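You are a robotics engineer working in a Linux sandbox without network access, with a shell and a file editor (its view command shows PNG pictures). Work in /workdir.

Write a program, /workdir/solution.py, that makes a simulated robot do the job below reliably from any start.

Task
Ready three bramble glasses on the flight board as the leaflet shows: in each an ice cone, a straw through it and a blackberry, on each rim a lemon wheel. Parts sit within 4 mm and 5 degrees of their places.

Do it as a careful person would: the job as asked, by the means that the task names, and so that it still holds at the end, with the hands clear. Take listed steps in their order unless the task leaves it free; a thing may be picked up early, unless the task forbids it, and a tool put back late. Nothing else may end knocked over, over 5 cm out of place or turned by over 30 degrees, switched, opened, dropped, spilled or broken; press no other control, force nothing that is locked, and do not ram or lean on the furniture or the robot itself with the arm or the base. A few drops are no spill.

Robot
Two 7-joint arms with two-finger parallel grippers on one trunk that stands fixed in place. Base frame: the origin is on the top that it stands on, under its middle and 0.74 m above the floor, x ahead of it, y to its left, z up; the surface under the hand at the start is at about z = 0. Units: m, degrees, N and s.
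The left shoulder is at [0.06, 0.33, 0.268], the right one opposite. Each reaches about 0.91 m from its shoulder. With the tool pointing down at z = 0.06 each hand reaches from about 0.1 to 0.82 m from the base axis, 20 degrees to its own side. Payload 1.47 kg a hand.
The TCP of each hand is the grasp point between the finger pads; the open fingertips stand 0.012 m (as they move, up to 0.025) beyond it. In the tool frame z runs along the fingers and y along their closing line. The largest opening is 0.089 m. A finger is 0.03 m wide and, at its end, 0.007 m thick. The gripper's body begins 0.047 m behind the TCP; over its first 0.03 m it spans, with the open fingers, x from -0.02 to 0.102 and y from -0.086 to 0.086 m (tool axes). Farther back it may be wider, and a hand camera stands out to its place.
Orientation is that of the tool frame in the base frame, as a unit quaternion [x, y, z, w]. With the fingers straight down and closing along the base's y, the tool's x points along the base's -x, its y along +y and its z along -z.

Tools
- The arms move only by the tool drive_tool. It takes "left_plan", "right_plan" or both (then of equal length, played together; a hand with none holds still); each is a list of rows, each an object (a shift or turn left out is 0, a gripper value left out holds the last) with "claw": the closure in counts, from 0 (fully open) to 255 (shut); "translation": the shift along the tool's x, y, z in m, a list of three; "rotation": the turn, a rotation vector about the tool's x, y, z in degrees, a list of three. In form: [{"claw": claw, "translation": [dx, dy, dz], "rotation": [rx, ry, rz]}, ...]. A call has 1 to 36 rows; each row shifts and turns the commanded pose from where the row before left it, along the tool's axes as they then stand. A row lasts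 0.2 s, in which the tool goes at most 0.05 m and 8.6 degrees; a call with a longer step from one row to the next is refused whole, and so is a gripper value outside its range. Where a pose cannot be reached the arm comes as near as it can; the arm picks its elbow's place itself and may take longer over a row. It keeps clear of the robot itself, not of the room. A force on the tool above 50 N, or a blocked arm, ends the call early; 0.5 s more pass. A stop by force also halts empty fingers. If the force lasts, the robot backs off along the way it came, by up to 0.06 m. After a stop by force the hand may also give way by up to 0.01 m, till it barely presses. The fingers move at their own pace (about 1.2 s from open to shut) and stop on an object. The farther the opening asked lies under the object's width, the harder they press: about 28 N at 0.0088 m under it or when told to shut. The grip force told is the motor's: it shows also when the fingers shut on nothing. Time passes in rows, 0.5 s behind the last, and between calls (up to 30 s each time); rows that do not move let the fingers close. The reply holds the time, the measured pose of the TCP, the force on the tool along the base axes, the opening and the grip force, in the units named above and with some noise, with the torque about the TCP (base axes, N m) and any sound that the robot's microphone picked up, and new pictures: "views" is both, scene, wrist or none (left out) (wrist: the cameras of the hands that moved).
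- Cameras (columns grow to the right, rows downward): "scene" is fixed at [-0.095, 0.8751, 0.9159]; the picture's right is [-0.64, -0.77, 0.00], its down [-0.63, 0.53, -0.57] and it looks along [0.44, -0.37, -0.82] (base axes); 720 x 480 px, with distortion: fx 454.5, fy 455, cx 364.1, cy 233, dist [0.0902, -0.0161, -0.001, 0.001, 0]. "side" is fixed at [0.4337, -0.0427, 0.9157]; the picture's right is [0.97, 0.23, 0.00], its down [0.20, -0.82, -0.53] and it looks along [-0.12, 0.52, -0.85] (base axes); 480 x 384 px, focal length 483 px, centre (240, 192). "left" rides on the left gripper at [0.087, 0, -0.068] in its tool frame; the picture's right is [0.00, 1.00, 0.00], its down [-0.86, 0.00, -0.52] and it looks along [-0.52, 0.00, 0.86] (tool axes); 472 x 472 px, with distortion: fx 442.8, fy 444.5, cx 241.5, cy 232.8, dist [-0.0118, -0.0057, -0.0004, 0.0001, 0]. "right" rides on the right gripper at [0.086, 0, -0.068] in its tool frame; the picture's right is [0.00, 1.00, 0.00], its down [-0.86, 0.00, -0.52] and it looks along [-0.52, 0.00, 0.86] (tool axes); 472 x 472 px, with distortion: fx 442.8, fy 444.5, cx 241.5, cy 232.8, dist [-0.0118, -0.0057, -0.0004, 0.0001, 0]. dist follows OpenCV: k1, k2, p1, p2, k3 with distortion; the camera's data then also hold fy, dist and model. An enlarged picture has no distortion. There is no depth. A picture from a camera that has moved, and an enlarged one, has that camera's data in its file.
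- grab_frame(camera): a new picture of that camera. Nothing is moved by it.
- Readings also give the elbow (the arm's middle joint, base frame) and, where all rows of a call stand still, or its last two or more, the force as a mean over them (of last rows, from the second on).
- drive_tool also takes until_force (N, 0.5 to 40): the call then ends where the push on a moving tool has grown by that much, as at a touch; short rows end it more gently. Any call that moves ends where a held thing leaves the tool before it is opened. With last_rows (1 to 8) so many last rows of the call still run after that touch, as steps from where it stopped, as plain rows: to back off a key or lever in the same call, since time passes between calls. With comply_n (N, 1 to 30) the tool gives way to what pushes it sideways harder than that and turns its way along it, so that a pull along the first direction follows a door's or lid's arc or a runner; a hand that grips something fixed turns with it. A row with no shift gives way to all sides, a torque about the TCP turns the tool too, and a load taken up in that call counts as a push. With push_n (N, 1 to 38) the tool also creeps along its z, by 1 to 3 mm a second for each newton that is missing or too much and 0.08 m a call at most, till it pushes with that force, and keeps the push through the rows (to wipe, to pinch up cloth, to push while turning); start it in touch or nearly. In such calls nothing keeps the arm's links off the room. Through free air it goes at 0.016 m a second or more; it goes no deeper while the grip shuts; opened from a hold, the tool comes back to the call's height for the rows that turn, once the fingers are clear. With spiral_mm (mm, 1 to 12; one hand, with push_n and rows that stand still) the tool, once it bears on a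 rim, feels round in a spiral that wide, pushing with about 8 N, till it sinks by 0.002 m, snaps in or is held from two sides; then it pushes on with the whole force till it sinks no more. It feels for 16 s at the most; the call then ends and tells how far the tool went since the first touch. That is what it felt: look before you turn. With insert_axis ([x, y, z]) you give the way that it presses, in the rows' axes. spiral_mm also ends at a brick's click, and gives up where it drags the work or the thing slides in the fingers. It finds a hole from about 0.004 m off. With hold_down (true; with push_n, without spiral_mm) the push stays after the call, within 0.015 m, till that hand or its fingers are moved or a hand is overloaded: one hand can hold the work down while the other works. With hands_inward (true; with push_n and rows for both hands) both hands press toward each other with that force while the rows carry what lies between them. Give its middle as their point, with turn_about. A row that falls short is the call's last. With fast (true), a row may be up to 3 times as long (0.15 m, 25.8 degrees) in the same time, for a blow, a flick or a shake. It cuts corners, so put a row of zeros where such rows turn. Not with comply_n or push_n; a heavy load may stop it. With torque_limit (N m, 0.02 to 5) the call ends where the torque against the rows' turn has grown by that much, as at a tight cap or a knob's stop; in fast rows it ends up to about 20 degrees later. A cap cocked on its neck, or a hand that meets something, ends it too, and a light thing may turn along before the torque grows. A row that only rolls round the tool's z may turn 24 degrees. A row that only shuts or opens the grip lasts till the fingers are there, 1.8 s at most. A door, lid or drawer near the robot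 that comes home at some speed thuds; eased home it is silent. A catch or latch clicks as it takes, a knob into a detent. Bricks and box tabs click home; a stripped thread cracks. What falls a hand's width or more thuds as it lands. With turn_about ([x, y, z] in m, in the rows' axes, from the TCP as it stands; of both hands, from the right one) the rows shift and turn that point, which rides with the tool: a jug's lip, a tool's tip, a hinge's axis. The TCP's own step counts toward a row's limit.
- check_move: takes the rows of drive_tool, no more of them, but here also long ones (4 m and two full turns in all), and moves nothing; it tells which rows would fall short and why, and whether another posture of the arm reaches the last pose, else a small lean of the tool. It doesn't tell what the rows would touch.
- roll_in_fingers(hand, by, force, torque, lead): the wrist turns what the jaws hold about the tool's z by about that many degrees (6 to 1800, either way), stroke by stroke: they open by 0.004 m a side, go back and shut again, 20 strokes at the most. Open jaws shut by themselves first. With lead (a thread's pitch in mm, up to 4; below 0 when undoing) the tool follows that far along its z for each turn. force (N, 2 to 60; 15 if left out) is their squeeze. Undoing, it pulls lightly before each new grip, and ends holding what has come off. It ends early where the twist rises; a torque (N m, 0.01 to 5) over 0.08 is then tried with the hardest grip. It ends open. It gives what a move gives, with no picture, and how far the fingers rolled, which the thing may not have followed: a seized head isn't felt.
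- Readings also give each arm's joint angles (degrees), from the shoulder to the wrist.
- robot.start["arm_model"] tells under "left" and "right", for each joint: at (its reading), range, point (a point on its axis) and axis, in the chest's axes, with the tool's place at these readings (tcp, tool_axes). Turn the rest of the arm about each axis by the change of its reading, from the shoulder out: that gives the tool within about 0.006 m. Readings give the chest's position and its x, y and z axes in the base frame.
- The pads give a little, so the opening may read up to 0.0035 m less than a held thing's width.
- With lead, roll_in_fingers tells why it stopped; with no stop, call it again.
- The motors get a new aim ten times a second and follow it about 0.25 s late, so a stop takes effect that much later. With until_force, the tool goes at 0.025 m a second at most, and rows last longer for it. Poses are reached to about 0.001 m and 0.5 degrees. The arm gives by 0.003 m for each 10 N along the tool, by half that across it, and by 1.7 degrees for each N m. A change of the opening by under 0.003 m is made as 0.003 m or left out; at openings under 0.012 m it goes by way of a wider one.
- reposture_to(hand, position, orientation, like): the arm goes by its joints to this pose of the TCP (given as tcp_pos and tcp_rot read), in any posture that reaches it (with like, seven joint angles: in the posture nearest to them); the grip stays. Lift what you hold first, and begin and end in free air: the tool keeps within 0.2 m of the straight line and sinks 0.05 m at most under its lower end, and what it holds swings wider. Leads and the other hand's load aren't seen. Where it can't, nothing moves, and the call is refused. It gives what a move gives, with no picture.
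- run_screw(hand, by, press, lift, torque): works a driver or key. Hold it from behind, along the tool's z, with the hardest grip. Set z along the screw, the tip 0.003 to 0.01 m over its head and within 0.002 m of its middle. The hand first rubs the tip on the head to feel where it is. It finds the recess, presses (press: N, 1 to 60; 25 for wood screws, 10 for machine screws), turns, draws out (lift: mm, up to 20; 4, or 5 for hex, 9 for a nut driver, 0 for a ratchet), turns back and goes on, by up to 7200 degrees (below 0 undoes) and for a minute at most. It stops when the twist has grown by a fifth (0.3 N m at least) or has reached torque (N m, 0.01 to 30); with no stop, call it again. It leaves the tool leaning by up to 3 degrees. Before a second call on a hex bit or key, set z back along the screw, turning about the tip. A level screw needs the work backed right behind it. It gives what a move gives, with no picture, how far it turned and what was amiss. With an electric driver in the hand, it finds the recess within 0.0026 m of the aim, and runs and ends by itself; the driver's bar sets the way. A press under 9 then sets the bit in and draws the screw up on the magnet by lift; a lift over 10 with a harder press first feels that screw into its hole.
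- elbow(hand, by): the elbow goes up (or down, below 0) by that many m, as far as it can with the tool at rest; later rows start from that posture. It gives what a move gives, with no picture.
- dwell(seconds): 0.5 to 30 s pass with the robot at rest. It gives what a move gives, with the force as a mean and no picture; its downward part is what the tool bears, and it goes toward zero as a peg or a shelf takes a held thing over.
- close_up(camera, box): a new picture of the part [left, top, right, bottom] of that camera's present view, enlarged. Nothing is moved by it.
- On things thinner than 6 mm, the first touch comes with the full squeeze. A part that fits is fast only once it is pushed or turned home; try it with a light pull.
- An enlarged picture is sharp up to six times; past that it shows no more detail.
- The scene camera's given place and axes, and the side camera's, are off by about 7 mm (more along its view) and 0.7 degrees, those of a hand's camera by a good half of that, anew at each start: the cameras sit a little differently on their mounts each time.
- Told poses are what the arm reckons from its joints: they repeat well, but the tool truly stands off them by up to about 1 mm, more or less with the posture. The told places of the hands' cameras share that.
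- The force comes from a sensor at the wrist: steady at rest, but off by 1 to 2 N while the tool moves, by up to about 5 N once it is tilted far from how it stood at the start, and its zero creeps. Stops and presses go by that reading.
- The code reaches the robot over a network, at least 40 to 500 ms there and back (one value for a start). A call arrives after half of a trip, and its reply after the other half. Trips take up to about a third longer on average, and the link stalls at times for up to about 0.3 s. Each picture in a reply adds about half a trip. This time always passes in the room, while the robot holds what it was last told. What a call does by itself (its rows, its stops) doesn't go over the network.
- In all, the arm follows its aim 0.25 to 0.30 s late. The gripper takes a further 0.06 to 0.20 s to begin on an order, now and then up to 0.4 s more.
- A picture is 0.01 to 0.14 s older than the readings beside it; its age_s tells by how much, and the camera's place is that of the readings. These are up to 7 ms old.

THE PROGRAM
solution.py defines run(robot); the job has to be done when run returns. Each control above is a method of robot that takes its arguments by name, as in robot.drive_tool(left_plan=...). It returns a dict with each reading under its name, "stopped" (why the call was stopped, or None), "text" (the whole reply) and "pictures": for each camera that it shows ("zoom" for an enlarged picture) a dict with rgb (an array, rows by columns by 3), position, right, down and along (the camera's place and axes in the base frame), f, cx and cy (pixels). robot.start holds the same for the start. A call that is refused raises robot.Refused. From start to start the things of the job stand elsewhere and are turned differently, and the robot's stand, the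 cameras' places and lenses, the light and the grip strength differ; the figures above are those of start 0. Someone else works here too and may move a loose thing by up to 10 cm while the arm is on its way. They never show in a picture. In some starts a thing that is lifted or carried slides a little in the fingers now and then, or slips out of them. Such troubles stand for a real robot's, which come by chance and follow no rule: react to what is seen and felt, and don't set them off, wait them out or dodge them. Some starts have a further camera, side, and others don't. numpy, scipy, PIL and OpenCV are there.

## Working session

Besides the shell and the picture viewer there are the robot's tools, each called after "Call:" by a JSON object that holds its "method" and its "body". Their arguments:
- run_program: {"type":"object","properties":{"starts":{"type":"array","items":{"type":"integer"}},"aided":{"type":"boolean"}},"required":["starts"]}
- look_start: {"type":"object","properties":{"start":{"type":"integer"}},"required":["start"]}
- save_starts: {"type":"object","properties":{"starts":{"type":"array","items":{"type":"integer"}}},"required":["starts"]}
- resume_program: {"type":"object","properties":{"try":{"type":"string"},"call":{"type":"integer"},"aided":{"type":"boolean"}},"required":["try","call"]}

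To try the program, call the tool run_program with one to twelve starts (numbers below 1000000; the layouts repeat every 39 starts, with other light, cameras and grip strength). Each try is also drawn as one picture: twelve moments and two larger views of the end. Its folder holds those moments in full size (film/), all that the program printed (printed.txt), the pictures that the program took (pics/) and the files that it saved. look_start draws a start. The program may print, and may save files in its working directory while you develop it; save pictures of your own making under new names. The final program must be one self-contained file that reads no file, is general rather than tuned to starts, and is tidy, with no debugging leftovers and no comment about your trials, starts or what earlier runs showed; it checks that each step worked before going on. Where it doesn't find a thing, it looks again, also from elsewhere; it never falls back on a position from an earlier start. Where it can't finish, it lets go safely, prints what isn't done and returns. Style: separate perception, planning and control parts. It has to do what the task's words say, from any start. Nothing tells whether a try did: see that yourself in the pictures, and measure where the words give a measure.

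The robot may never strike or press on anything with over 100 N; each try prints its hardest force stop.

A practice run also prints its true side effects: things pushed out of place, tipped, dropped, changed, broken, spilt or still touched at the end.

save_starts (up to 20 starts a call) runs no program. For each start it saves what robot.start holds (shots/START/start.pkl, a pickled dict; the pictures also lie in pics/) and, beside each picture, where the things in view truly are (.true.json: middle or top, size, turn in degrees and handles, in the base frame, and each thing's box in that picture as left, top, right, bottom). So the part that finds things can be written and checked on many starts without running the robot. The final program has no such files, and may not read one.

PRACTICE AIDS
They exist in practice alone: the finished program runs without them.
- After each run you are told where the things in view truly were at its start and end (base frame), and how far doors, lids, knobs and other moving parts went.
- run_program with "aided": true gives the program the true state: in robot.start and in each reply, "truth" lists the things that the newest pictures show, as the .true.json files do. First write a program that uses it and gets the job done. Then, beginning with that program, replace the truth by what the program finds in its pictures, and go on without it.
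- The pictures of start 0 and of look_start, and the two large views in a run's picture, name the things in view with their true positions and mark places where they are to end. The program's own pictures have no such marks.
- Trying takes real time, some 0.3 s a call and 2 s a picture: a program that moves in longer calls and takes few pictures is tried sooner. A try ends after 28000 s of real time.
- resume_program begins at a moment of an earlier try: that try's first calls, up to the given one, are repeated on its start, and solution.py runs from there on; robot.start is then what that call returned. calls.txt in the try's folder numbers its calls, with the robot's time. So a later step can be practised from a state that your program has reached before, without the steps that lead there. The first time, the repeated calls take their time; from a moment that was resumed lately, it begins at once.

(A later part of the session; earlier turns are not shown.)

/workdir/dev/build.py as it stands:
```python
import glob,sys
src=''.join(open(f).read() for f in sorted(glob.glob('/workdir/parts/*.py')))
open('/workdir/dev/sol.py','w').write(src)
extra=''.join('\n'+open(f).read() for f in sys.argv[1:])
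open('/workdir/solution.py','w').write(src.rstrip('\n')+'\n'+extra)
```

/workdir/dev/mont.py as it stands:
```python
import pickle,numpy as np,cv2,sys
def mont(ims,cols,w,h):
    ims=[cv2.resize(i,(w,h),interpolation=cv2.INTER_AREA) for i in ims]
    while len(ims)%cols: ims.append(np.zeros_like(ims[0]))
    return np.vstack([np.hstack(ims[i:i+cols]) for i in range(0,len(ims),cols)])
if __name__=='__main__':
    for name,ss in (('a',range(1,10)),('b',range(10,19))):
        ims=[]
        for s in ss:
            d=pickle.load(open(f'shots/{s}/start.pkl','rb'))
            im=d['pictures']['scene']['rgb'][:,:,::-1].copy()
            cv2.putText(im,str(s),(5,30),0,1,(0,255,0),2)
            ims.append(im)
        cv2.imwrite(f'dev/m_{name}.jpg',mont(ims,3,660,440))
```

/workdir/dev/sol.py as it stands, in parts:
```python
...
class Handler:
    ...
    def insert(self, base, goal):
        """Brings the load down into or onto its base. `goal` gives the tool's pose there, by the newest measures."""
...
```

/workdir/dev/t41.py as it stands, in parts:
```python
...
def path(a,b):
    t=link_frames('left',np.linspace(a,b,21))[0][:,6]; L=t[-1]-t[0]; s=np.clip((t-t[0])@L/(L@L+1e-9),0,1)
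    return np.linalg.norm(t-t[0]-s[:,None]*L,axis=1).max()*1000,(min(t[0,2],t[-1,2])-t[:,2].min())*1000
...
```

```bash
cd /workdir; cat runs/089_*/log.txt
```

```text
side right lean -30 z0 34.6 touch 34.1 fz 1.4 delta 0.2
 | 22.28 o23.0 F0.1/0.15 z0.1 fz0.5 | 22.17 o22.3 F1.1/0.85 z0.2 fz0.2 | 22.17 o22.3 F0.6/0.70 z0.3 fz0.5 | 22.06 o22.3 F1.2/1.15 z0.2 fz0.3 | 22.45 o22.7 F0.0/0.35 z0.1 fz0.2 | 22.45 o22.3 F0.1/0.10 z0.0 fz0.1 | 22.17 o22.3 F0.5/0.45 z0.2 fz0.3 | 22.28 o23.0 F0.0/0.38 z0.0 fz1.0 | 22.17 o22.3 F1.0/0.70 z0.1 fz1.3 | 22.28 o23.0 F0.9/0.38 z0.1 fz1.2 | 22.17 o23.0 F0.2/0.17 z-0.1 fz0.7 | 22.28 o22.3 F0.2/0.38 z0.1 fz1.2 | 22.32 o22.3 F0.6/0.40 z-0.1 fz0.8 | 22.04 o22.3 F0.5/1.02 z0.2 fz2.4 | 22.38 o22.3 F0.7/0.47 z0.1 fz0.8
side right lean -30 z0 33.8 touch 34.0 fz 2.6 delta -0.2
 | 22.37 o22.3 F0.9/0.72 z0.1 fz3.6 | 22.21 o22.3 F0.0/0.10 z0.0 fz3.6 | 21.96 o22.3 F1.3/1.02 z0.1 fz4.0 | 22.37 o22.7 F1.1/1.25 z0.1 fz4.2 | 22.04 o22.3 F0.9/0.98 z0.1 fz3.3 | 22.20 o22.3 F1.1/0.80 z0.3 fz4.2 | 21.83 o22.0 F1.0/0.55 z0.2 fz3.9 | 21.85 o22.0 F0.1/0.10 z0.1 fz0.7 | 22.32 o22.0 F0.0/0.05 z0.1 fz3.7 | 22.00 o22.0 F0.9/0.47 z0.1 fz2.7 | 21.85 o22.0 F0.4/0.97 z0.1 fz4.1 | 22.10 o22.3 F0.1/0.05 z0.2 fz0.4 | 22.30 o22.7 F1.1/0.90 z0.1 fz4.0
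setback a blackberry was not found
side right lean -30 z0 34.5 touch 33.5 fz 1.0 delta 0.2
 | 22.70 o22.8 F0.6/0.08 z0.1 fz0.8 | 22.52 o22.4 F0.1/0.03 z0.1 fz-0.0 | 22.28 o22.4 F0.0/0.25 z0.1 fz-0.1 | 22.28 o22.4 F0.5/0.45 z0.1 fz-0.1 | 22.08 o22.4 F0.6/0.33 z0.1 fz0.6 | 22.08 o22.4 F0.4/0.55 z0.1 fz0.6 | 22.28 o22.4 F0.2/0.20 z0.1 fz0.5 | 22.28 o22.4 F0.4/0.38 z0.1 fz0.3 | 22.08 o22.4 F0.6/0.18 z0.1 fz0.1 | 22.28 o22.4 F0.6/0.37 z0.1 fz0.4 | 22.28 o22.4 F0.1/0.20 z0.1 fz0.4 | 22.08 o22.4 F1.1/0.80 z0.1 fz0.5 | 22.28 o22.4 F0.1/0.53 z0.1 fz0.5 | 21.85 o22.4 F0.8/0.50 z0.1 fz0.4 | 22.28 o22.4 F0.4/0.30 z0.1 fz0.5 | 22.08 o22.4 F0.7/0.80 z0.1 fz0.5
side right lean -30 z0 34.2 touch 33.5 fz 1.7 delta -0.2
 | 22.44 o22.4 F0.9/0.48 z0.3 fz2.7 | 22.20 o22.4 F1.1/1.25 z0.3 fz2.6 | 22.20 o22.4 F0.3/0.42 z0.3 fz4.2 | 22.07 o22.4 F0.3/0.85 z0.3 fz4.4 | 21.85 o22.4 F0.8/0.75 z0.4 fz3.3 | 22.20 o23.1 F0.5/0.60 z0.2 fz4.4 | 22.20 o23.1 F1.2/0.58 z0.0 fz2.8 | 21.98 o22.4 F1.2/0.85 z0.1 fz4.4 | 22.20 o22.4 F0.0/0.20 z0.1 fz4.6 | 22.42 o22.4 F0.1/0.53 z0.2 fz3.9 | 21.85 o22.4 F0.3/0.98 z0.1 fz4.8 | 22.20 o22.4 F1.0/0.68 z0.2 fz4.8
side right lean -30 z0 34.8 touch 33.7 fz 2.7 delta 2.0
 | 22.28 o22.8 F0.7/0.25 z0.5 fz0.1 | 22.44 o22.4 F0.7/0.25 z0.4 fz0.1 | 21.85 o22.4 F1.6/1.10 z0.6 fz0.1 | 21.85 o22.4 F0.8/0.92 z0.6 fz-0.0 | 22.28 o22.4 F0.3/0.33 z1.3 fz-0.0 | 21.85 o22.4 F0.6/0.95 z0.7 fz0.2 | 22.28 o22.4 F0.1/0.32 z0.3 fz0.1 | 22.08 o22.4 F1.0/0.72 z0.9 fz0.1 | 22.28 o22.4 F0.1/0.22 z0.5 fz0.1 | 22.28 o22.4 F0.1/0.25 z0.7 fz0.2 | 22.28 o22.4 F0.0/0.03 z1.3 fz0.2 | 22.28 o22.4 F0.2/0.23 z0.8 fz0.1 | 21.85 o22.4 F1.0/0.83 z0.5 fz0.2 | 22.28 o22.4 F0.5/0.28 z1.2 fz0.1
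```

```bash
cd /workdir && python3 - <<'E'
L=[l.split() for l in open('runs/083_start127/calls.txt')]
L=[l for l in L if l and l[0].isdigit()]
for i in range(1,len(L)-3):
    if L[i][3]=='reposture_to' and L[i+1][3]=='drive_tool':
        print(' | '.join('%s %.1f %s'%(L[k][0],float(L[k][1])-float(L[k-1][1]),L[k][3][:5]) for k in range(i-2,i+5)))
print([l for l in L if len(l)>4][:10])
E
head -5 runs/083_start127/calls.txt; ls runs/083_start127; grep -n "aside" parts/*.py; cat dev/ed.py
```

```text
1182 5.0 repos | 1183 1.9 repos | 1184 1.5 repos | 1185 2.3 drive | 1186 1.7 repos | 1187 1.9 repos | 1188 0.2 check
1207 4.5 repos | 1208 1.8 repos | 1209 1.6 repos | 1210 3.4 drive | 1211 1.6 repos | 1212 1.5 repos | 1213 0.1 check
[]
1 2.6 s reposture_to
2 5.1 s reposture_to
3 6.7 s reposture_to
4 8.6 s reposture_to
5 8.7 s grab_frame
calls.txt
film
film.png
pics
printed.txt
solution.py
parts/24_find.py:150:    trials, aside = np.linspace(-0.5, 0.5, 61) * CONE_FLAT, np.arctan(CONE_TAPER * np.tan(lean))
parts/24_find.py:151:    off_flat = [np.abs(wrap(turns - trials[:, None] + s, CONE_FLAT)) for s in (aside, -aside)]
parts/26_scene.py:69:        A falling berry wedges the cone aside, and can be let down but not raised: till it is in, the cone leads."""
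parts/35_handling.py:18:    aside: float = 0.0  # leaning fingers shift by this times the lean's sine, to keep their lower corners high
parts/35_handling.py:31:                (-15, 15, -30, 30, -45, 45, 0), aside=0.014),
parts/35_handling.py:41:    WHEEL: Grip(0.0, 0.0015, 0.0575, (), 1.0, (0.039, 0.0445), 0.052, (0.09, 0.028), (), (35, 40, 30), aside=-0.0223),
parts/35_handling.py:55:    offset = [-grip.aside * np.sin(lean), 0, grip.bite - fingertip_reach(np.mean(grip.holds))]
parts/40_control.py:139:            aside, roll = np.cross(direction, rng.uniform(-0.0005, 0.0005, 3)), rot_z(rng.uniform(-0.01, 0.01))
parts/40_control.py:140:            self.move(pos + aside, rot @ roll, 0.02)
def sub(path,a,b,n=1):
    path='/workdir/'+path; s=open(path).read(); assert s.count(a)>=1,(path,a); open(path,'w').write(s.replace(a,b,n))
def between(path,a,b,new):
    path='/workdir/'+path; s=open(path).read(); i=s.index(a); j=s.index(b,i+1) if b else len(s); open(path,'w').write(s[:i]+new+s[j:])
```

```bash
cd /workdir && python3 - <<'E'
import itertools
def segs(r):
    L=[l.split() for l in open('runs/%s/calls.txt'%r)]
    out=[];cur=[];t=0
    for l in L:
        if not l or not l[0].isdigit(): continue
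        cur.append(l[3][0] if l[3]!='dwell' else 'w')
        if l[3]=='grab_frame':
            out.append((int(l[0]),''.join(k+(str(n) if (n:=len(list(g)))>1 else '') for k,g in itertools.groupby(cur[:-1])))); cur=[]
    return out
a=segs('083_start127'); b=segs('084_start127')
print(' '.join('%d:%s'%s for s in a if s[0]<1140))
print()
print(' '.join('%d:%s'%s for s in b if s[0]<1140))
E
dev/l.sh 084
```

```text
5:r4 7:r 9:r 11:r 13:r 15:r 17:r 19:r 21:r 24:r2 26:r 28:r 30:r 32:r 34:r 36:r 38:r 40:r 42:r 44:r 46:r 49:r2 52:r2 57:r4 59:r 61:r 63:r 65:r 67:r 69:r 71:r 73:r 76:r2 83:drcd3 87:d3 93:d5 95:d 98:rc 102:d3 110:d6r 112:r 114:r 116:r 127:dr5cd3 131:d3 140:d2r6 142:r 145:r2 147:r 149:r 151:r 153:r 160:drcd3 164:d3 170:d5 172:d 176:r2c 180:d3 216:d34r 218:r 239:rcd17r 241:r 243:r 245:r 255:dr4cd3 265:d2r7 267:r 269:r 271:r 273:r 275:r 282:drcd3 286:d3 292:d5 294:d 298:r2c 302:d3 310:d6r 312:r 314:r 316:r 323:drcd3 327:d3 357:d24rcd3 361:d3 367:d5 369:d 374:r3c 378:d3 389:d9r 391:r 398:drcd3 402:d3 432:d24rcd3 436:d3 442:d5 444:d 447:rc 451:d3 462:d9r 464:r 471:drcd3 475:d3 505:d24rcd3 509:d3 515:d5 517:d 520:rc 524:d3 535:d9r 537:r 544:drcd3 548:d3 554:d5 556:d 562:r4c 566:d3 575:d7r 578:r2 585:drcd3 589:d3 597:d7 599:d 602:rc 606:d3 615:d7r 618:r2 626:dr2cd3 635:d8 639:d2r 642:r2 649:drcd3 653:d3 661:d7 663:d 668:r3c 672:d3 681:d7r 684:r2 692:dr2cd3 698:d5 703:d2r2 706:r2 714:dr2cd3 718:d3 726:d7 728:d 731:rc 735:d3 744:d6r2 747:r2 754:drcd3 758:d3 766:d7 768:d 771:rc 775:d3 784:d6r2 787:r2 794:drcd3 798:d3 808:d9 810:d 813:rc 817:d3 826:d6r2 829:r2 837:dr2cd3 841:d3 872:d9w5d6w10 874:d 879:r3c 883:d3 897:d11r2 900:r2 908:dr2cd3 912:d3 917:d2r2 920:r2 941:dr2cd16 946:d2r2 949:r2 953:r3 955:r 957:r 960:r2 962:r 964:r 966:r 974:dr2cd3 978:d3 1024:d19w5d11w10 1026:d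 1030:r2c 1034:d3 1046:d9r2 1049:r2 1057:dr2cd3 1074:d16 1078:d2r 1081:r2 1095:dr2cd9 1099:d2r 1102:r2 1110:dr2cd3 1114:d3

5:r4 7:r 9:r 11:r 13:r 15:r 17:r 19:r 21:r 24:r2 26:r 28:r 30:r 32:r 35:r2 37:r 39:r 41:r 43:r 46:r2 50:r3 52:r 54:r 56:r 58:r 60:r 62:r 64:r 66:r 68:r 70:r 72:r 79:drcd3 83:d3 89:d5 91:d 94:rc 98:d3 106:d6r 108:r 110:r 112:r 123:dr5cd3 127:d3 133:d5 135:d 141:r4c 145:d3 155:d6r3 157:r 159:r 161:r 168:drcd3 172:d3 178:d5 180:d 184:r2c 188:d3 196:d6r 198:r 216:rcd14r 218:r 220:r 222:r 229:drcd3 233:d3 263:d24rcd3 267:d3 273:d5 275:d 280:r3c 284:d3 295:d9r 297:r 304:drcd3 308:d3 338:d24rcd3 342:d3 346:d2r 348:r 350:r 352:r 354:r 356:r 363:drcd3 367:d3 397:d24rcd3 401:d3 407:d5 409:d 414:r3c 418:d3 429:d9r 431:r 438:drcd3 442:d3 472:d24rcd3 476:d3 482:d5 484:d 487:rc 491:d3 502:d9r 504:r 512:dr2cd3 516:d3 522:d5 524:d 530:r4c 534:d3 543:d7r 546:r2 554:dr2cd3 558:d3 562:d2r 565:r2 572:drcd3 576:d3 584:d7 586:d 589:rc 593:d3 602:d7r 605:r2 613:dr2cd3 617:d3 621:d2r 624:r2 631:drcd3 635:d3 643:d7 645:d 648:rc 652:d3 661:d7r 664:r2 672:dr2cd3 682:d9 687:d2r2 690:r2 698:dr2cd3 702:d3 710:d7 712:d 715:rc 719:d3 728:d6r2 731:r2 738:drcd3 742:d3 750:d7 752:d 755:rc 759:d3 768:d6r2 771:r2 778:drcd3 782:d3 792:d9 794:d 797:rc 801:d3 810:d6r2 813:r2 821:dr2cd3 825:d3 845:d14w5 847:d 852:r3c 855:d2 884:d26r2 887:r2 895:dr2cd3 902:d6 907:d2r2 910:r2 914:r3 916:r 918:r 921:r2 923:r 925:r 927:r 935:dr2cd3 939:d3 1000:d9w5d41w5 1002:d 1006:r2c 1010:d3 1022:d9r2 1025:r2 1033:dr2cd3 1042:d8 1047:d2r2 1050:r2 1075:dr2cd20 1080:d2r2 1083:r2 1091:dr2cd3 1095:d3 1126:d9w5d11w5 1128:d 1131:rc 1135:d3
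## 084_start127
297 ice cone 0: <342 bring a ice cone n/f> <352 EXAMINED False [430.5 -114.9 52.8] tilt 45 lying> <356 TRUE ice cone ['[366 -220 54] 0', '[314 123 76] 0', '[448 -222 54] 0']>
end t=1569 cpu 140
```

```bash
cd /workdir && python3 - <<'E'
L=[l.split() for l in open('runs/083_start127/calls.txt')]
print(' '.join('%s:%.1f%s'%(L[k][0],float(L[k][1])-float(L[k-1][1]),L[k][3][0]) for k in range(158,245)))
import cv2,glob,sys
sys.path.insert(0,'dev')
from mont import mont
fs=[f for f in sorted(glob.glob('runs/083_start127/pics/[0-9][0-9][0-9]_*.png')) if 165<int(f.split('/')[-1][:3])<262]
print(fs)
cv2.imwrite('dev/v.jpg',mont([cv2.imread(f) for f in fs[:12]],4,400,400))
E
```

```text
159:0.9d 160:0.2g 161:1.8d 162:0.9d 163:0.9d 164:0.1g 165:1.0d 166:0.9d 167:0.9d 168:3.2d 169:1.3d 170:0.1g 171:2.2d 172:0.2g 173:2.8r 174:1.4r 175:0.1c 176:0.2g 177:2.2d 178:0.8d 179:1.0d 180:0.1g 181:1.2d 182:0.9d 183:0.8d 184:1.8d 185:1.0d 186:0.8d 187:0.9d 188:1.3d 189:0.9d 190:0.9d 191:0.9d 192:1.2d 193:0.9d 194:0.9d 195:0.9d 196:1.3d 197:0.9d 198:0.9d 199:0.9d 200:1.1d 201:0.9d 202:0.9d 203:0.9d 204:1.4d 205:0.9d 206:1.0d 207:0.9d 208:1.3d 209:0.9d 210:0.9d 211:0.9d 212:1.7d 213:1.3d 214:1.7d 215:1.8r 216:0.1g 217:3.0r 218:0.1g 219:3.3r 220:0.1c 221:1.7d 222:0.9d 223:0.9d 224:3.1d 225:0.9d 226:0.9d 227:0.9d 228:1.5d 229:0.9d 230:0.9d 231:0.9d 232:0.9d 233:0.9d 234:0.9d 235:1.5d 236:1.3d 237:1.7d 238:1.5r 239:0.2g 240:2.9r 241:0.2g 242:1.3r 243:0.2g 244:3.0r 245:0.1g
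['runs/083_start127/pics/166_left.png', 'runs/083_start127/pics/168_left.png', 'runs/083_start127/pics/172_left.png', 'runs/083_start127/pics/174_left.png', 'runs/083_start127/pics/176_left.png', 'runs/083_start127/pics/179_left.png', 'runs/083_start127/pics/181_left.png', 'runs/083_start127/pics/188_left.png', 'runs/083_start127/pics/193_left.png', 'runs/083_start127/pics/199_left.png', 'runs/083_start127/pics/201_left.png', 'runs/083_start127/pics/205_left.png', 'runs/083_start127/pics/210_left.png', 'runs/083_start127/pics/248_left.png', 'runs/083_start127/pics/250_left.png']
```

View /workdir/dev/v.jpg

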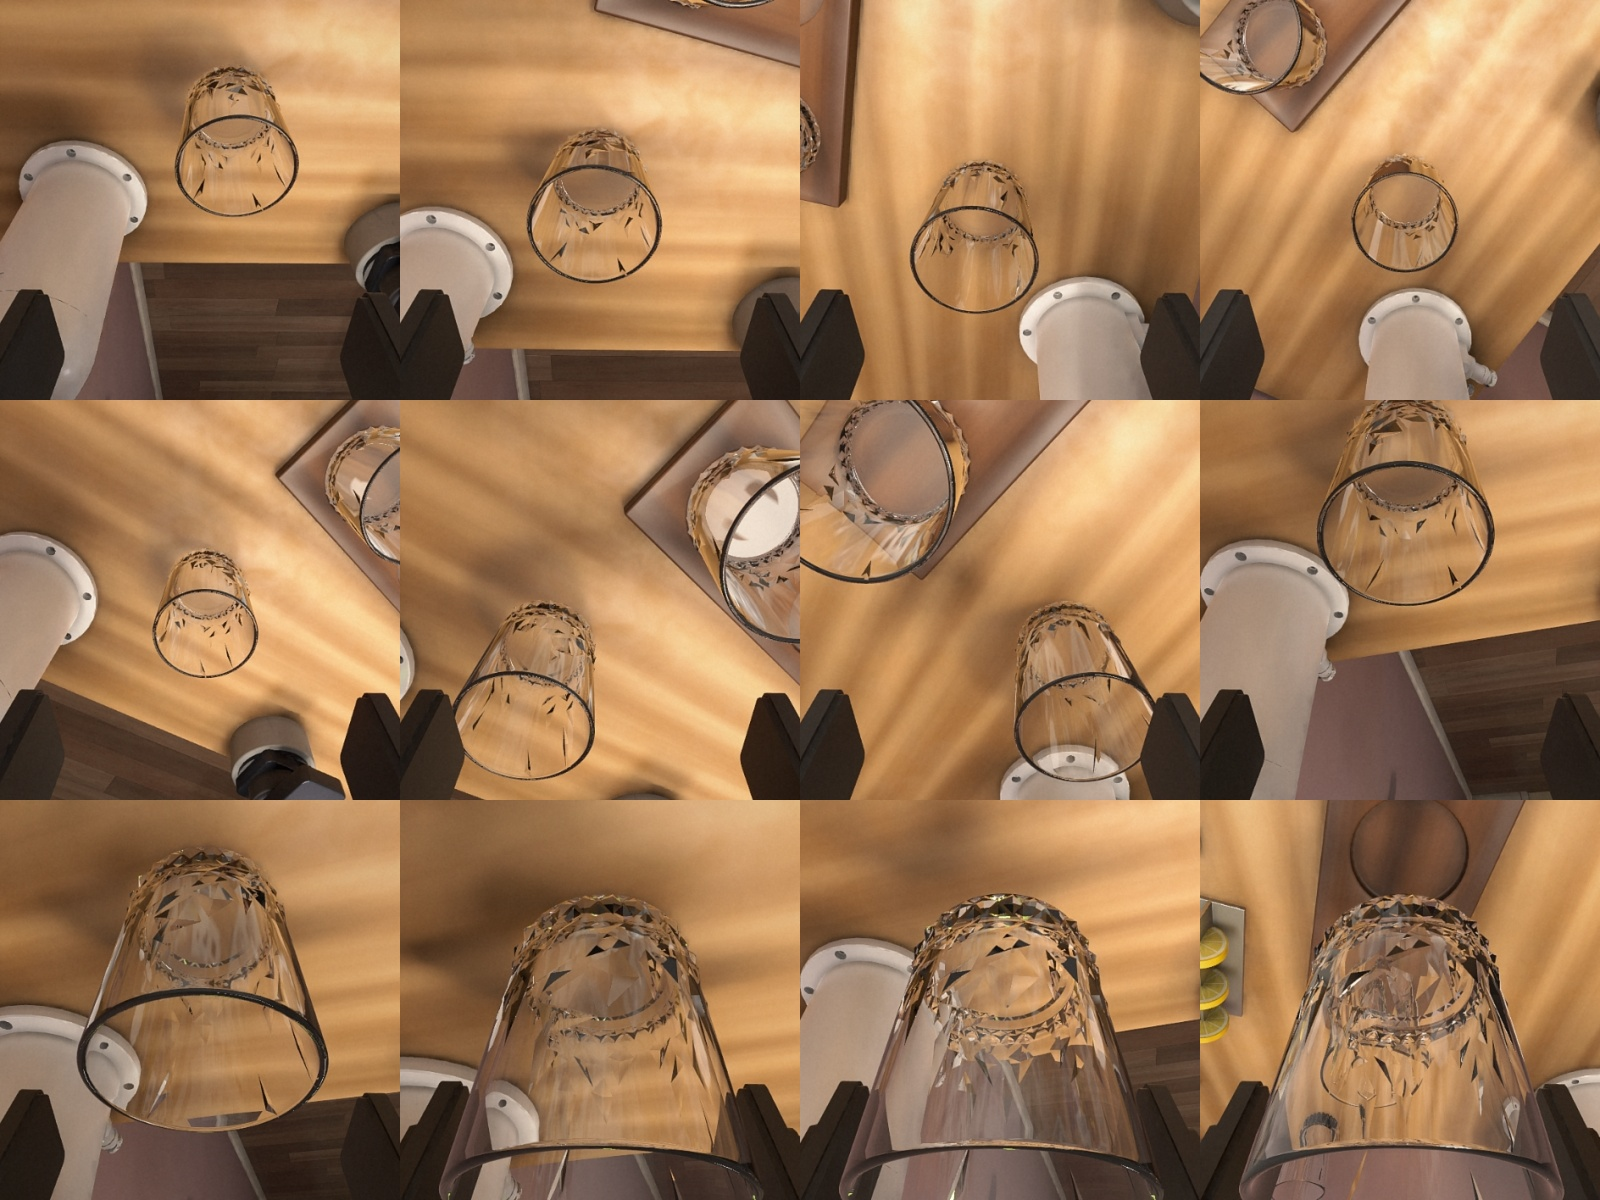

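```bash
cd /workdir && cat > dev/exp18.py <<'E'

def run(robot):
    print([l for l in robot.start["text"].split("\n") if "stop" in l])
    r = robot.dwell(seconds=0.5)
    print([l for l in r["text"].split("\n") if "stop" in l])
E
python3 dev/build.py dev/exp18.py
```

```text
(no output)
```

Call:
{"method": "resume_program", "body": {"try": "083_start127", "call": 237}}

```text
start 127: the program ran to its end; ended at 400 s after 1 calls; force stops 1, the hardest at 50 N; side effects: none; picture: runs/090_start127/film.png
truly, at the start (base frame, m): flight board middle [0.291, 0.016, 0.009], turned -103.0 degrees; serving glass middle [0.085, 0.206, 0.048], turned 173.0 degrees; ice cone middle [0.268, -0.225, 0.054], turned -89.0 degrees; purple straw middle [0.231, -0.319, 0.088], turned -99.0 degrees; garnish blackberry middle [0.461, -0.006, 0.013], turned -15.0 degrees; lemon wheel middle [0.469, 0.164, 0.032], turned -17.0 degrees; serving glass middle [0.427, 0.394, 0.048], turned 110.0 degrees; ice cone middle [0.358, -0.224, 0.054], turned -19.0 degrees; purple straw middle [0.275, -0.326, 0.088], turned -99.0 degrees; garnish blackberry middle [0.456, -0.051, 0.013], turned -6.0 degrees; lemon wheel middle [0.456, 0.121, 0.032], turned -17.0 degrees; serving glass middle [0.246, 0.358, 0.048], turned 73.0 degrees; ice cone middle [0.448, -0.222, 0.054], turned 51.0 degrees; purple straw middle [0.32, -0.334, 0.088], turned -99.0 degrees; garnish blackberry middle [0.452, -0.097, 0.013], turned 3.0 degrees; lemon wheel middle [0.443, 0.078, 0.032], turned -17.0 degrees
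truly, at the end (base frame, m): flight board middle [0.291, 0.016, 0.009], turned -103.0 degrees; serving glass middle [0.292, 0.016, 0.059], turned 33.0 degrees; ice cone middle [0.268, -0.225, 0.054], turned -89.0 degrees; purple straw middle [0.231, -0.319, 0.088], turned -99.0 degrees; garnish blackberry middle [0.461, -0.006, 0.013], turned -15.0 degrees; lemon wheel middle [0.469, 0.164, 0.032], turned -17.0 degrees; serving glass middle [0.427, 0.394, 0.048], turned 110.0 degrees; ice cone middle [0.358, -0.224, 0.054], turned -19.0 degrees; purple straw middle [0.275, -0.326, 0.088], turned -99.0 degrees; garnish blackberry middle [0.456, -0.051, 0.013], turned -6.0 degrees; lemon wheel middle [0.456, 0.121, 0.032], turned -17.0 degrees; serving glass middle [0.317, 0.123, 0.059], turned 16.0 degrees; ice cone middle [0.448, -0.222, 0.054], turned 51.0 degrees; purple straw middle [0.32, -0.334, 0.088], turned -99.0 degrees; garnish blackberry middle [0.452, -0.097, 0.013], turned 3.0 degrees; lemon wheel middle [0.443, 0.078, 0.032], turned -17.0 degrees
['stops so far: 1, the hardest at 50 N']
['stops so far: 1, the hardest at 50 N']
```

```bash
cd /workdir; cat runs/090*/printed.txt
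```

```text
['stops so far: 1, the hardest at 50 N']
['stops so far: 1, the hardest at 50 N']
```

Call:
{"method": "resume_program", "body": {"try": "083_start127", "call": 180}}

```text
start 127: the program ran to its end; ended at 335 s after 1 calls; force stops 1, the hardest at 50 N; side effects: fl glass0 is still touched; picture: runs/091_start127/film.png
truly, at the start (base frame, m): flight board middle [0.291, 0.016, 0.009], turned -103.0 degrees; serving glass middle [0.085, 0.206, 0.048], turned 173.0 degrees; ice cone middle [0.268, -0.225, 0.054], turned -89.0 degrees; purple straw middle [0.231, -0.319, 0.088], turned -99.0 degrees; garnish blackberry middle [0.461, -0.006, 0.013], turned -15.0 degrees; lemon wheel middle [0.469, 0.164, 0.032], turned -17.0 degrees; serving glass middle [0.427, 0.394, 0.048], turned 110.0 degrees; ice cone middle [0.358, -0.224, 0.054], turned -19.0 degrees; purple straw middle [0.275, -0.326, 0.088], turned -99.0 degrees; garnish blackberry middle [0.456, -0.051, 0.013], turned -6.0 degrees; lemon wheel middle [0.456, 0.121, 0.032], turned -17.0 degrees; serving glass middle [0.246, 0.358, 0.048], turned 73.0 degrees; ice cone middle [0.448, -0.222, 0.054], turned 51.0 degrees; purple straw middle [0.32, -0.334, 0.088], turned -99.0 degrees; garnish blackberry middle [0.452, -0.097, 0.013], turned 3.0 degrees; lemon wheel middle [0.443, 0.078, 0.032], turned -17.0 degrees
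truly, at the end (base frame, m): flight board middle [0.291, 0.016, 0.009], turned -103.0 degrees; serving glass middle [0.294, 0.015, 0.073], turned 33.0 degrees; ice cone middle [0.268, -0.225, 0.054], turned -89.0 degrees; purple straw middle [0.231, -0.319, 0.088], turned -99.0 degrees; garnish blackberry middle [0.461, -0.006, 0.013], turned -15.0 degrees; lemon wheel middle [0.469, 0.164, 0.032], turned -17.0 degrees; serving glass middle [0.427, 0.394, 0.048], turned 110.0 degrees; ice cone middle [0.358, -0.224, 0.054], turned -19.0 degrees; purple straw middle [0.275, -0.326, 0.088], turned -99.0 degrees; garnish blackberry middle [0.456, -0.051, 0.013], turned -6.0 degrees; lemon wheel middle [0.456, 0.121, 0.032], turned -17.0 degrees; serving glass middle [0.317, 0.123, 0.059], turned 16.0 degrees; ice cone middle [0.448, -0.222, 0.054], turned 51.0 degrees; purple straw middle [0.32, -0.334, 0.088], turned -99.0 degrees; garnish blackberry middle [0.452, -0.097, 0.013], turned 3.0 degrees; lemon wheel middle [0.443, 0.078, 0.032], turned -17.0 degrees
[]
['stops so far: 1, the hardest at 50 N']
```

```bash
cd /workdir; cat runs/091*/printed.txt; python3 - <<'E'
L=[l.split() for l in open('runs/083_start127/calls.txt')]
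print(' '.join('%s:%.1f%s'%(L[k][0],float(L[k][1])-float(L[k-1][1]),L[k][3][0]) for k in range(1,160)))
E
```

```text
[]
['stops so far: 1, the hardest at 50 N']
2:2.5r 3:1.6r 4:1.9r 5:0.1g 6:5.7r 7:0.2g 8:1.9r 9:0.1g 10:1.7r 11:0.1g 12:2.0r 13:0.1g 14:1.9r 15:0.2g 16:1.9r 17:0.2g 18:2.3r 19:0.1g 20:1.7r 21:0.1g 22:4.3r 23:3.8r 24:0.1g 25:3.3r 26:0.1g 27:3.3r 28:0.1g 29:2.2r 30:0.2g 31:3.5r 32:0.1g 33:15.4r 34:0.1g 35:2.5r 36:0.1g 37:2.2r 38:0.1g 39:3.0r 40:0.1g 41:2.6r 42:0.2g 43:18.6r 44:0.2g 45:3.1r 46:0.1g 47:2.2r 48:2.2r 49:0.2g 50:2.4r 51:2.8r 52:0.1g 53:5.1r 54:2.5r 55:1.8r 56:1.7r 57:0.1g 58:3.0r 59:0.1g 60:4.4r 61:0.1g 62:4.0r 63:0.2g 64:8.4r 65:0.1g 66:3.4r 67:0.2g 68:6.2r 69:0.2g 70:2.8r 71:0.2g 72:5.1r 73:0.2g 74:2.2r 75:1.8r 76:0.1g 77:23.9d 78:1.8r 79:0.1c 80:0.9d 81:0.9d 82:0.9d 83:0.1g 84:1.8d 85:0.9d 86:0.9d 87:0.2g 88:1.0d 89:0.9d 90:0.9d 91:3.1d 92:1.3d 93:0.1g 94:2.2d 95:0.2g 96:2.0r 97:0.2c 98:0.1g 99:2.1d 100:0.9d 101:0.9d 102:0.1g 103:1.1d 104:0.9d 105:0.9d 106:2.3d 107:1.1d 108:1.7d 109:1.4r 110:0.1g 111:2.8r 112:0.1g 113:1.4r 114:0.2g 115:2.8r 116:0.1g 117:3.9d 118:1.8r 119:1.8r 120:2.4r 121:2.0r 122:2.2r 123:0.1c 124:0.9d 125:0.9d 126:0.9d 127:0.2g 128:1.8d 129:0.9d 130:0.9d 131:0.1g 132:1.1d 133:1.2d 134:2.9r 135:1.5r 136:3.9r 137:1.9r 138:2.2r 139:1.7r 140:0.2g 141:8.5r 142:0.1g 143:1.9r 144:2.5r 145:0.2g 146:2.9r 147:0.1g 148:3.1r 149:0.2g 150:13.6r 151:0.1g 152:3.1r 153:0.1g 154:5.8d 155:1.7r 156:0.1c 157:0.9d 158:0.9d 159:0.9d 160:0.2g
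```

Call:
{"method": "resume_program", "body": {"try": "083_start127", "call": 116}}

```text
start 127: the program ran to its end; ended at 229 s after 1 calls; force stops 0; side effects: none; picture: runs/092_start127/film.png
truly, at the start (base frame, m): flight board middle [0.291, 0.016, 0.009], turned -103.0 degrees; serving glass middle [0.085, 0.206, 0.048], turned 173.0 degrees; ice cone middle [0.268, -0.225, 0.054], turned -89.0 degrees; purple straw middle [0.231, -0.319, 0.088], turned -99.0 degrees; garnish blackberry middle [0.461, -0.006, 0.013], turned -15.0 degrees; lemon wheel middle [0.469, 0.164, 0.032], turned -17.0 degrees; serving glass middle [0.427, 0.394, 0.048], turned 110.0 degrees; ice cone middle [0.358, -0.224, 0.054], turned -19.0 degrees; purple straw middle [0.275, -0.326, 0.088], turned -99.0 degrees; garnish blackberry middle [0.456, -0.051, 0.013], turned -6.0 degrees; lemon wheel middle [0.456, 0.121, 0.032], turned -17.0 degrees; serving glass middle [0.246, 0.358, 0.048], turned 73.0 degrees; ice cone middle [0.448, -0.222, 0.054], turned 51.0 degrees; purple straw middle [0.32, -0.334, 0.088], turned -99.0 degrees; garnish blackberry middle [0.452, -0.097, 0.013], turned 3.0 degrees; lemon wheel middle [0.443, 0.078, 0.032], turned -17.0 degrees
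truly, at the end (base frame, m): flight board middle [0.291, 0.016, 0.009], turned -103.0 degrees; serving glass middle [0.085, 0.206, 0.048], turned 173.0 degrees; ice cone middle [0.268, -0.225, 0.054], turned -89.0 degrees; purple straw middle [0.231, -0.319, 0.088], turned -99.0 degrees; garnish blackberry middle [0.461, -0.006, 0.013], turned -15.0 degrees; lemon wheel middle [0.469, 0.164, 0.032], turned -17.0 degrees; serving glass middle [0.427, 0.394, 0.048], turned 110.0 degrees; ice cone middle [0.358, -0.224, 0.054], turned -19.0 degrees; purple straw middle [0.275, -0.326, 0.088], turned -99.0 degrees; garnish blackberry middle [0.456, -0.051, 0.013], turned -6.0 degrees; lemon wheel middle [0.456, 0.121, 0.032], turned -17.0 degrees; serving glass middle [0.317, 0.123, 0.059], turned 16.0 degrees; ice cone middle [0.448, -0.222, 0.054], turned 51.0 degrees; purple straw middle [0.32, -0.334, 0.088], turned -99.0 degrees; garnish blackberry middle [0.452, -0.097, 0.013], turned 3.0 degrees; lemon wheel middle [0.443, 0.078, 0.032], turned -17.0 degrees
[]
[]
```

```bash
cd /workdir; cat runs/092*/printed.txt
```

```text
[]
[]
```

Call:
{"method": "resume_program", "body": {"try": "083_start127", "call": 133}}

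```text
start 127: the program ran to its end; ended at 252 s after 1 calls; force stops 0; side effects: none; picture: runs/093_start127/film.png
truly, at the start (base frame, m): flight board middle [0.291, 0.016, 0.009], turned -103.0 degrees; serving glass middle [0.085, 0.206, 0.048], turned 173.0 degrees; ice cone middle [0.268, -0.225, 0.054], turned -89.0 degrees; purple straw middle [0.231, -0.319, 0.088], turned -99.0 degrees; garnish blackberry middle [0.461, -0.006, 0.013], turned -15.0 degrees; lemon wheel middle [0.469, 0.164, 0.032], turned -17.0 degrees; serving glass middle [0.427, 0.394, 0.048], turned 110.0 degrees; ice cone middle [0.358, -0.224, 0.054], turned -19.0 degrees; purple straw middle [0.275, -0.326, 0.088], turned -99.0 degrees; garnish blackberry middle [0.456, -0.051, 0.013], turned -6.0 degrees; lemon wheel middle [0.456, 0.121, 0.032], turned -17.0 degrees; serving glass middle [0.246, 0.358, 0.048], turned 73.0 degrees; ice cone middle [0.448, -0.222, 0.054], turned 51.0 degrees; purple straw middle [0.32, -0.334, 0.088], turned -99.0 degrees; garnish blackberry middle [0.452, -0.097, 0.013], turned 3.0 degrees; lemon wheel middle [0.443, 0.078, 0.032], turned -17.0 degrees
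truly, at the end (base frame, m): flight board middle [0.291, 0.016, 0.009], turned -103.0 degrees; serving glass middle [0.17, 0.167, 0.048], turned 168.0 degrees; ice cone middle [0.268, -0.225, 0.054], turned -89.0 degrees; purple straw middle [0.231, -0.319, 0.088], turned -99.0 degrees; garnish blackberry middle [0.461, -0.006, 0.013], turned -15.0 degrees; lemon wheel middle [0.469, 0.164, 0.032], turned -17.0 degrees; serving glass middle [0.427, 0.394, 0.048], turned 110.0 degrees; ice cone middle [0.358, -0.224, 0.054], turned -19.0 degrees; purple straw middle [0.275, -0.326, 0.088], turned -99.0 degrees; garnish blackberry middle [0.456, -0.051, 0.013], turned -6.0 degrees; lemon wheel middle [0.456, 0.121, 0.032], turned -17.0 degrees; serving glass middle [0.317, 0.123, 0.059], turned 16.0 degrees; ice cone middle [0.448, -0.222, 0.054], turned 51.0 degrees; purple straw middle [0.32, -0.334, 0.088], turned -99.0 degrees; garnish blackberry middle [0.452, -0.097, 0.013], turned 3.0 degrees; lemon wheel middle [0.443, 0.078, 0.032], turned -17.0 degrees
[]
[]
```

```bash
cd /workdir; cat runs/093*/printed.txt; python3 - <<'E'
import cv2,glob,sys
sys.path.insert(0,'dev')
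from mont import mont
fs=[f for f in sorted(glob.glob('runs/083_start127/pics/[0-9][0-9][0-9]_*.png')) if 135<int(f.split('/')[-1][:3])<167]
print(fs)
cv2.imwrite('dev/v.jpg',mont([cv2.imread(f) for f in fs[-4:]],4,400,400))
E
```

```text
[]
[]
['runs/083_start127/pics/137_left.png', 'runs/083_start127/pics/139_left.png', 'runs/083_start127/pics/151_left.png', 'runs/083_start127/pics/156_left.png', 'runs/083_start127/pics/166_left.png']
```

View /workdir/dev/v.jpg

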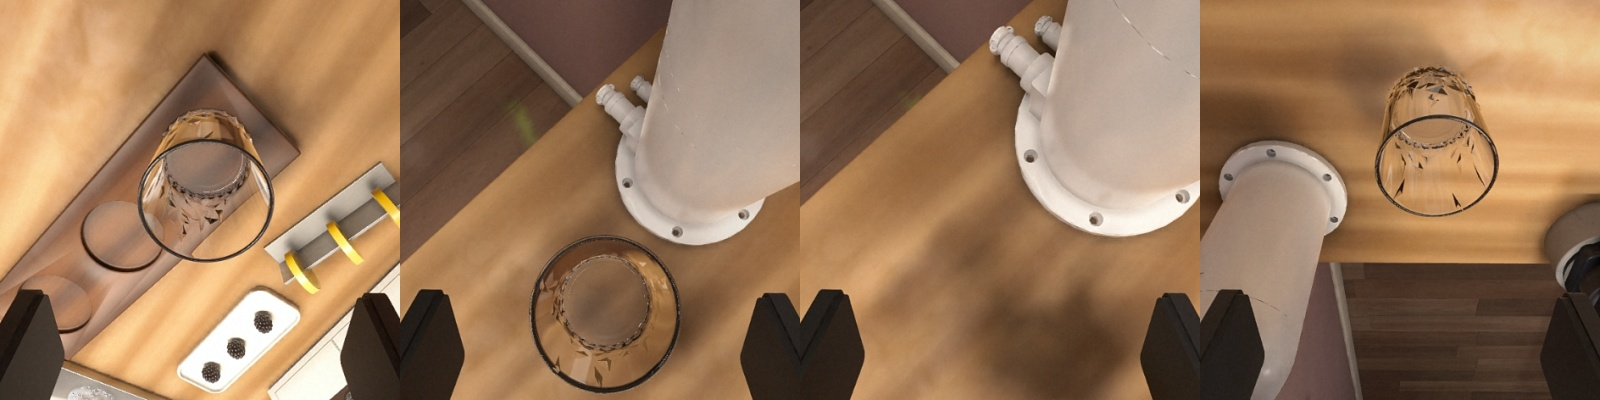

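```bash
cd /workdir && cat > dev/exp18.py <<'E'

def run(robot):
    print(robot.start["text"][:1500])
    r = robot.dwell(seconds=0.5)
    print([l for l in r["text"].split("\n") if "stop" in l])
    print(r["left_joint angles"], r["right_joint angles"])
E
python3 dev/build.py dev/exp18.py
```

```text
(no output)
```

Call:
{"method": "resume_program", "body": {"try": "083_start127", "call": 135}}

```text
start 127: the program ran to its end; ended at 256 s after 1 calls; force stops 1, the hardest at 50 N; side effects: fl glass0 is still touched; picture: runs/094_start127/film.png
truly, at the start (base frame, m): flight board middle [0.291, 0.016, 0.009], turned -103.0 degrees; serving glass middle [0.085, 0.206, 0.048], turned 173.0 degrees; ice cone middle [0.268, -0.225, 0.054], turned -89.0 degrees; purple straw middle [0.231, -0.319, 0.088], turned -99.0 degrees; garnish blackberry middle [0.461, -0.006, 0.013], turned -15.0 degrees; lemon wheel middle [0.469, 0.164, 0.032], turned -17.0 degrees; serving glass middle [0.427, 0.394, 0.048], turned 110.0 degrees; ice cone middle [0.358, -0.224, 0.054], turned -19.0 degrees; purple straw middle [0.275, -0.326, 0.088], turned -99.0 degrees; garnish blackberry middle [0.456, -0.051, 0.013], turned -6.0 degrees; lemon wheel middle [0.456, 0.121, 0.032], turned -17.0 degrees; serving glass middle [0.246, 0.358, 0.048], turned 73.0 degrees; ice cone middle [0.448, -0.222, 0.054], turned 51.0 degrees; purple straw middle [0.32, -0.334, 0.088], turned -99.0 degrees; garnish blackberry middle [0.452, -0.097, 0.013], turned 3.0 degrees; lemon wheel middle [0.443, 0.078, 0.032], turned -17.0 degrees
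truly, at the end (base frame, m): flight board middle [0.291, 0.016, 0.009], turned -103.0 degrees; serving glass middle [0.17, 0.167, 0.048], turned 168.0 degrees; ice cone middle [0.268, -0.225, 0.054], turned -89.0 degrees; purple straw middle [0.231, -0.319, 0.088], turned -99.0 degrees; garnish blackberry middle [0.461, -0.006, 0.013], turned -15.0 degrees; lemon wheel middle [0.469, 0.164, 0.032], turned -17.0 degrees; serving glass middle [0.427, 0.394, 0.048], turned 110.0 degrees; ice cone middle [0.358, -0.224, 0.054], turned -19.0 degrees; purple straw middle [0.275, -0.326, 0.088], turned -99.0 degrees; garnish blackberry middle [0.456, -0.051, 0.013], turned -6.0 degrees; lemon wheel middle [0.456, 0.121, 0.032], turned -17.0 degrees; serving glass middle [0.317, 0.123, 0.059], turned 16.0 degrees; ice cone middle [0.448, -0.222, 0.054], turned 51.0 degrees; purple straw middle [0.32, -0.334, 0.088], turned -99.0 degrees; garnish blackberry middle [0.452, -0.097, 0.013], turned 3.0 degrees; lemon wheel middle [0.443, 0.078, 0.032], turned -17.0 degrees
clock: 254.8
left_tcp_pos: [0.1393, 0.1584, 0.1258]
left_tcp_rot: [0.594, 0.667, -0.152, -0.424]
left_wrist_force: [0.0, 2.2, -0.6]
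left_moment: [-0.28, 0.1, 0.36]
left_opening: 0.0889
left_finger_force: 0.0
left_joint angles: [132.2, 39.4, -91.7, 141.4, 36.2, 105.1, 102.9]
left_elbow: [-0.025, 0.1579, 0.4962]
right_tcp_pos: [0.1381, -0.6192, 0.3677]
right_tcp_rot: [0.992, 0.13, -0.001, -0.001]
right_wrist_force: [-0.2, 0.4, -0.6]
right_moment: [-0.06, -0.04, 0.0]
right_opening: 0.0889
right_finger_force: 0.1
right_joint angles: [-2.4, -54.4, -39.3, 121.6, -32.0, 103.4, -51.0]
right_elbow: [-0.156, -0.3539, 0.472]
chest position: [0.0001, -0.0001, 0.2679]
chest axes: [[1.0, 0.0, 0.0], [0.0, 1.0, 0.0], [0.0, 0.0, 1.0]]
stops so far: 1, the hardest at 50 N
stopped (left hand): the force on the tool passed its limit at 50 N (the readings are from after the stop); the commanded pose is now the measured one
['stops so far: 1, the hardest at 50 N']
[132.1, 39.4, -91.6, 141.3, 36.3, 105.0, 102.9] [-2.4, -54.4, -39.3, 121.6, -32.0, 103.5, -51.0]
```

```bash
cd /workdir; cat runs/094*/printed.txt
```

```text
clock: 254.8
left_tcp_pos: [0.1393, 0.1584, 0.1258]
left_tcp_rot: [0.594, 0.667, -0.152, -0.424]
left_wrist_force: [0.0, 2.2, -0.6]
left_moment: [-0.28, 0.1, 0.36]
left_opening: 0.0889
left_finger_force: 0.0
left_joint angles: [132.2, 39.4, -91.7, 141.4, 36.2, 105.1, 102.9]
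left_elbow: [-0.025, 0.1579, 0.4962]
right_tcp_pos: [0.1381, -0.6192, 0.3677]
right_tcp_rot: [0.992, 0.13, -0.001, -0.001]
right_wrist_force: [-0.2, 0.4, -0.6]
right_moment: [-0.06, -0.04, 0.0]
right_opening: 0.0889
right_finger_force: 0.1
right_joint angles: [-2.4, -54.4, -39.3, 121.6, -32.0, 103.4, -51.0]
right_elbow: [-0.156, -0.3539, 0.472]
chest position: [0.0001, -0.0001, 0.2679]
chest axes: [[1.0, 0.0, 0.0], [0.0, 1.0, 0.0], [0.0, 0.0, 1.0]]
stops so far: 1, the hardest at 50 N
stopped (left hand): the force on the tool passed its limit at 50 N (the readings are from after the stop); the commanded pose is now the measured one
['stops so far: 1, the hardest at 50 N']
[132.1, 39.4, -91.6, 141.3, 36.3, 105.0, 102.9] [-2.4, -54.4, -39.3, 121.6, -32.0, 103.5, -51.0]
```

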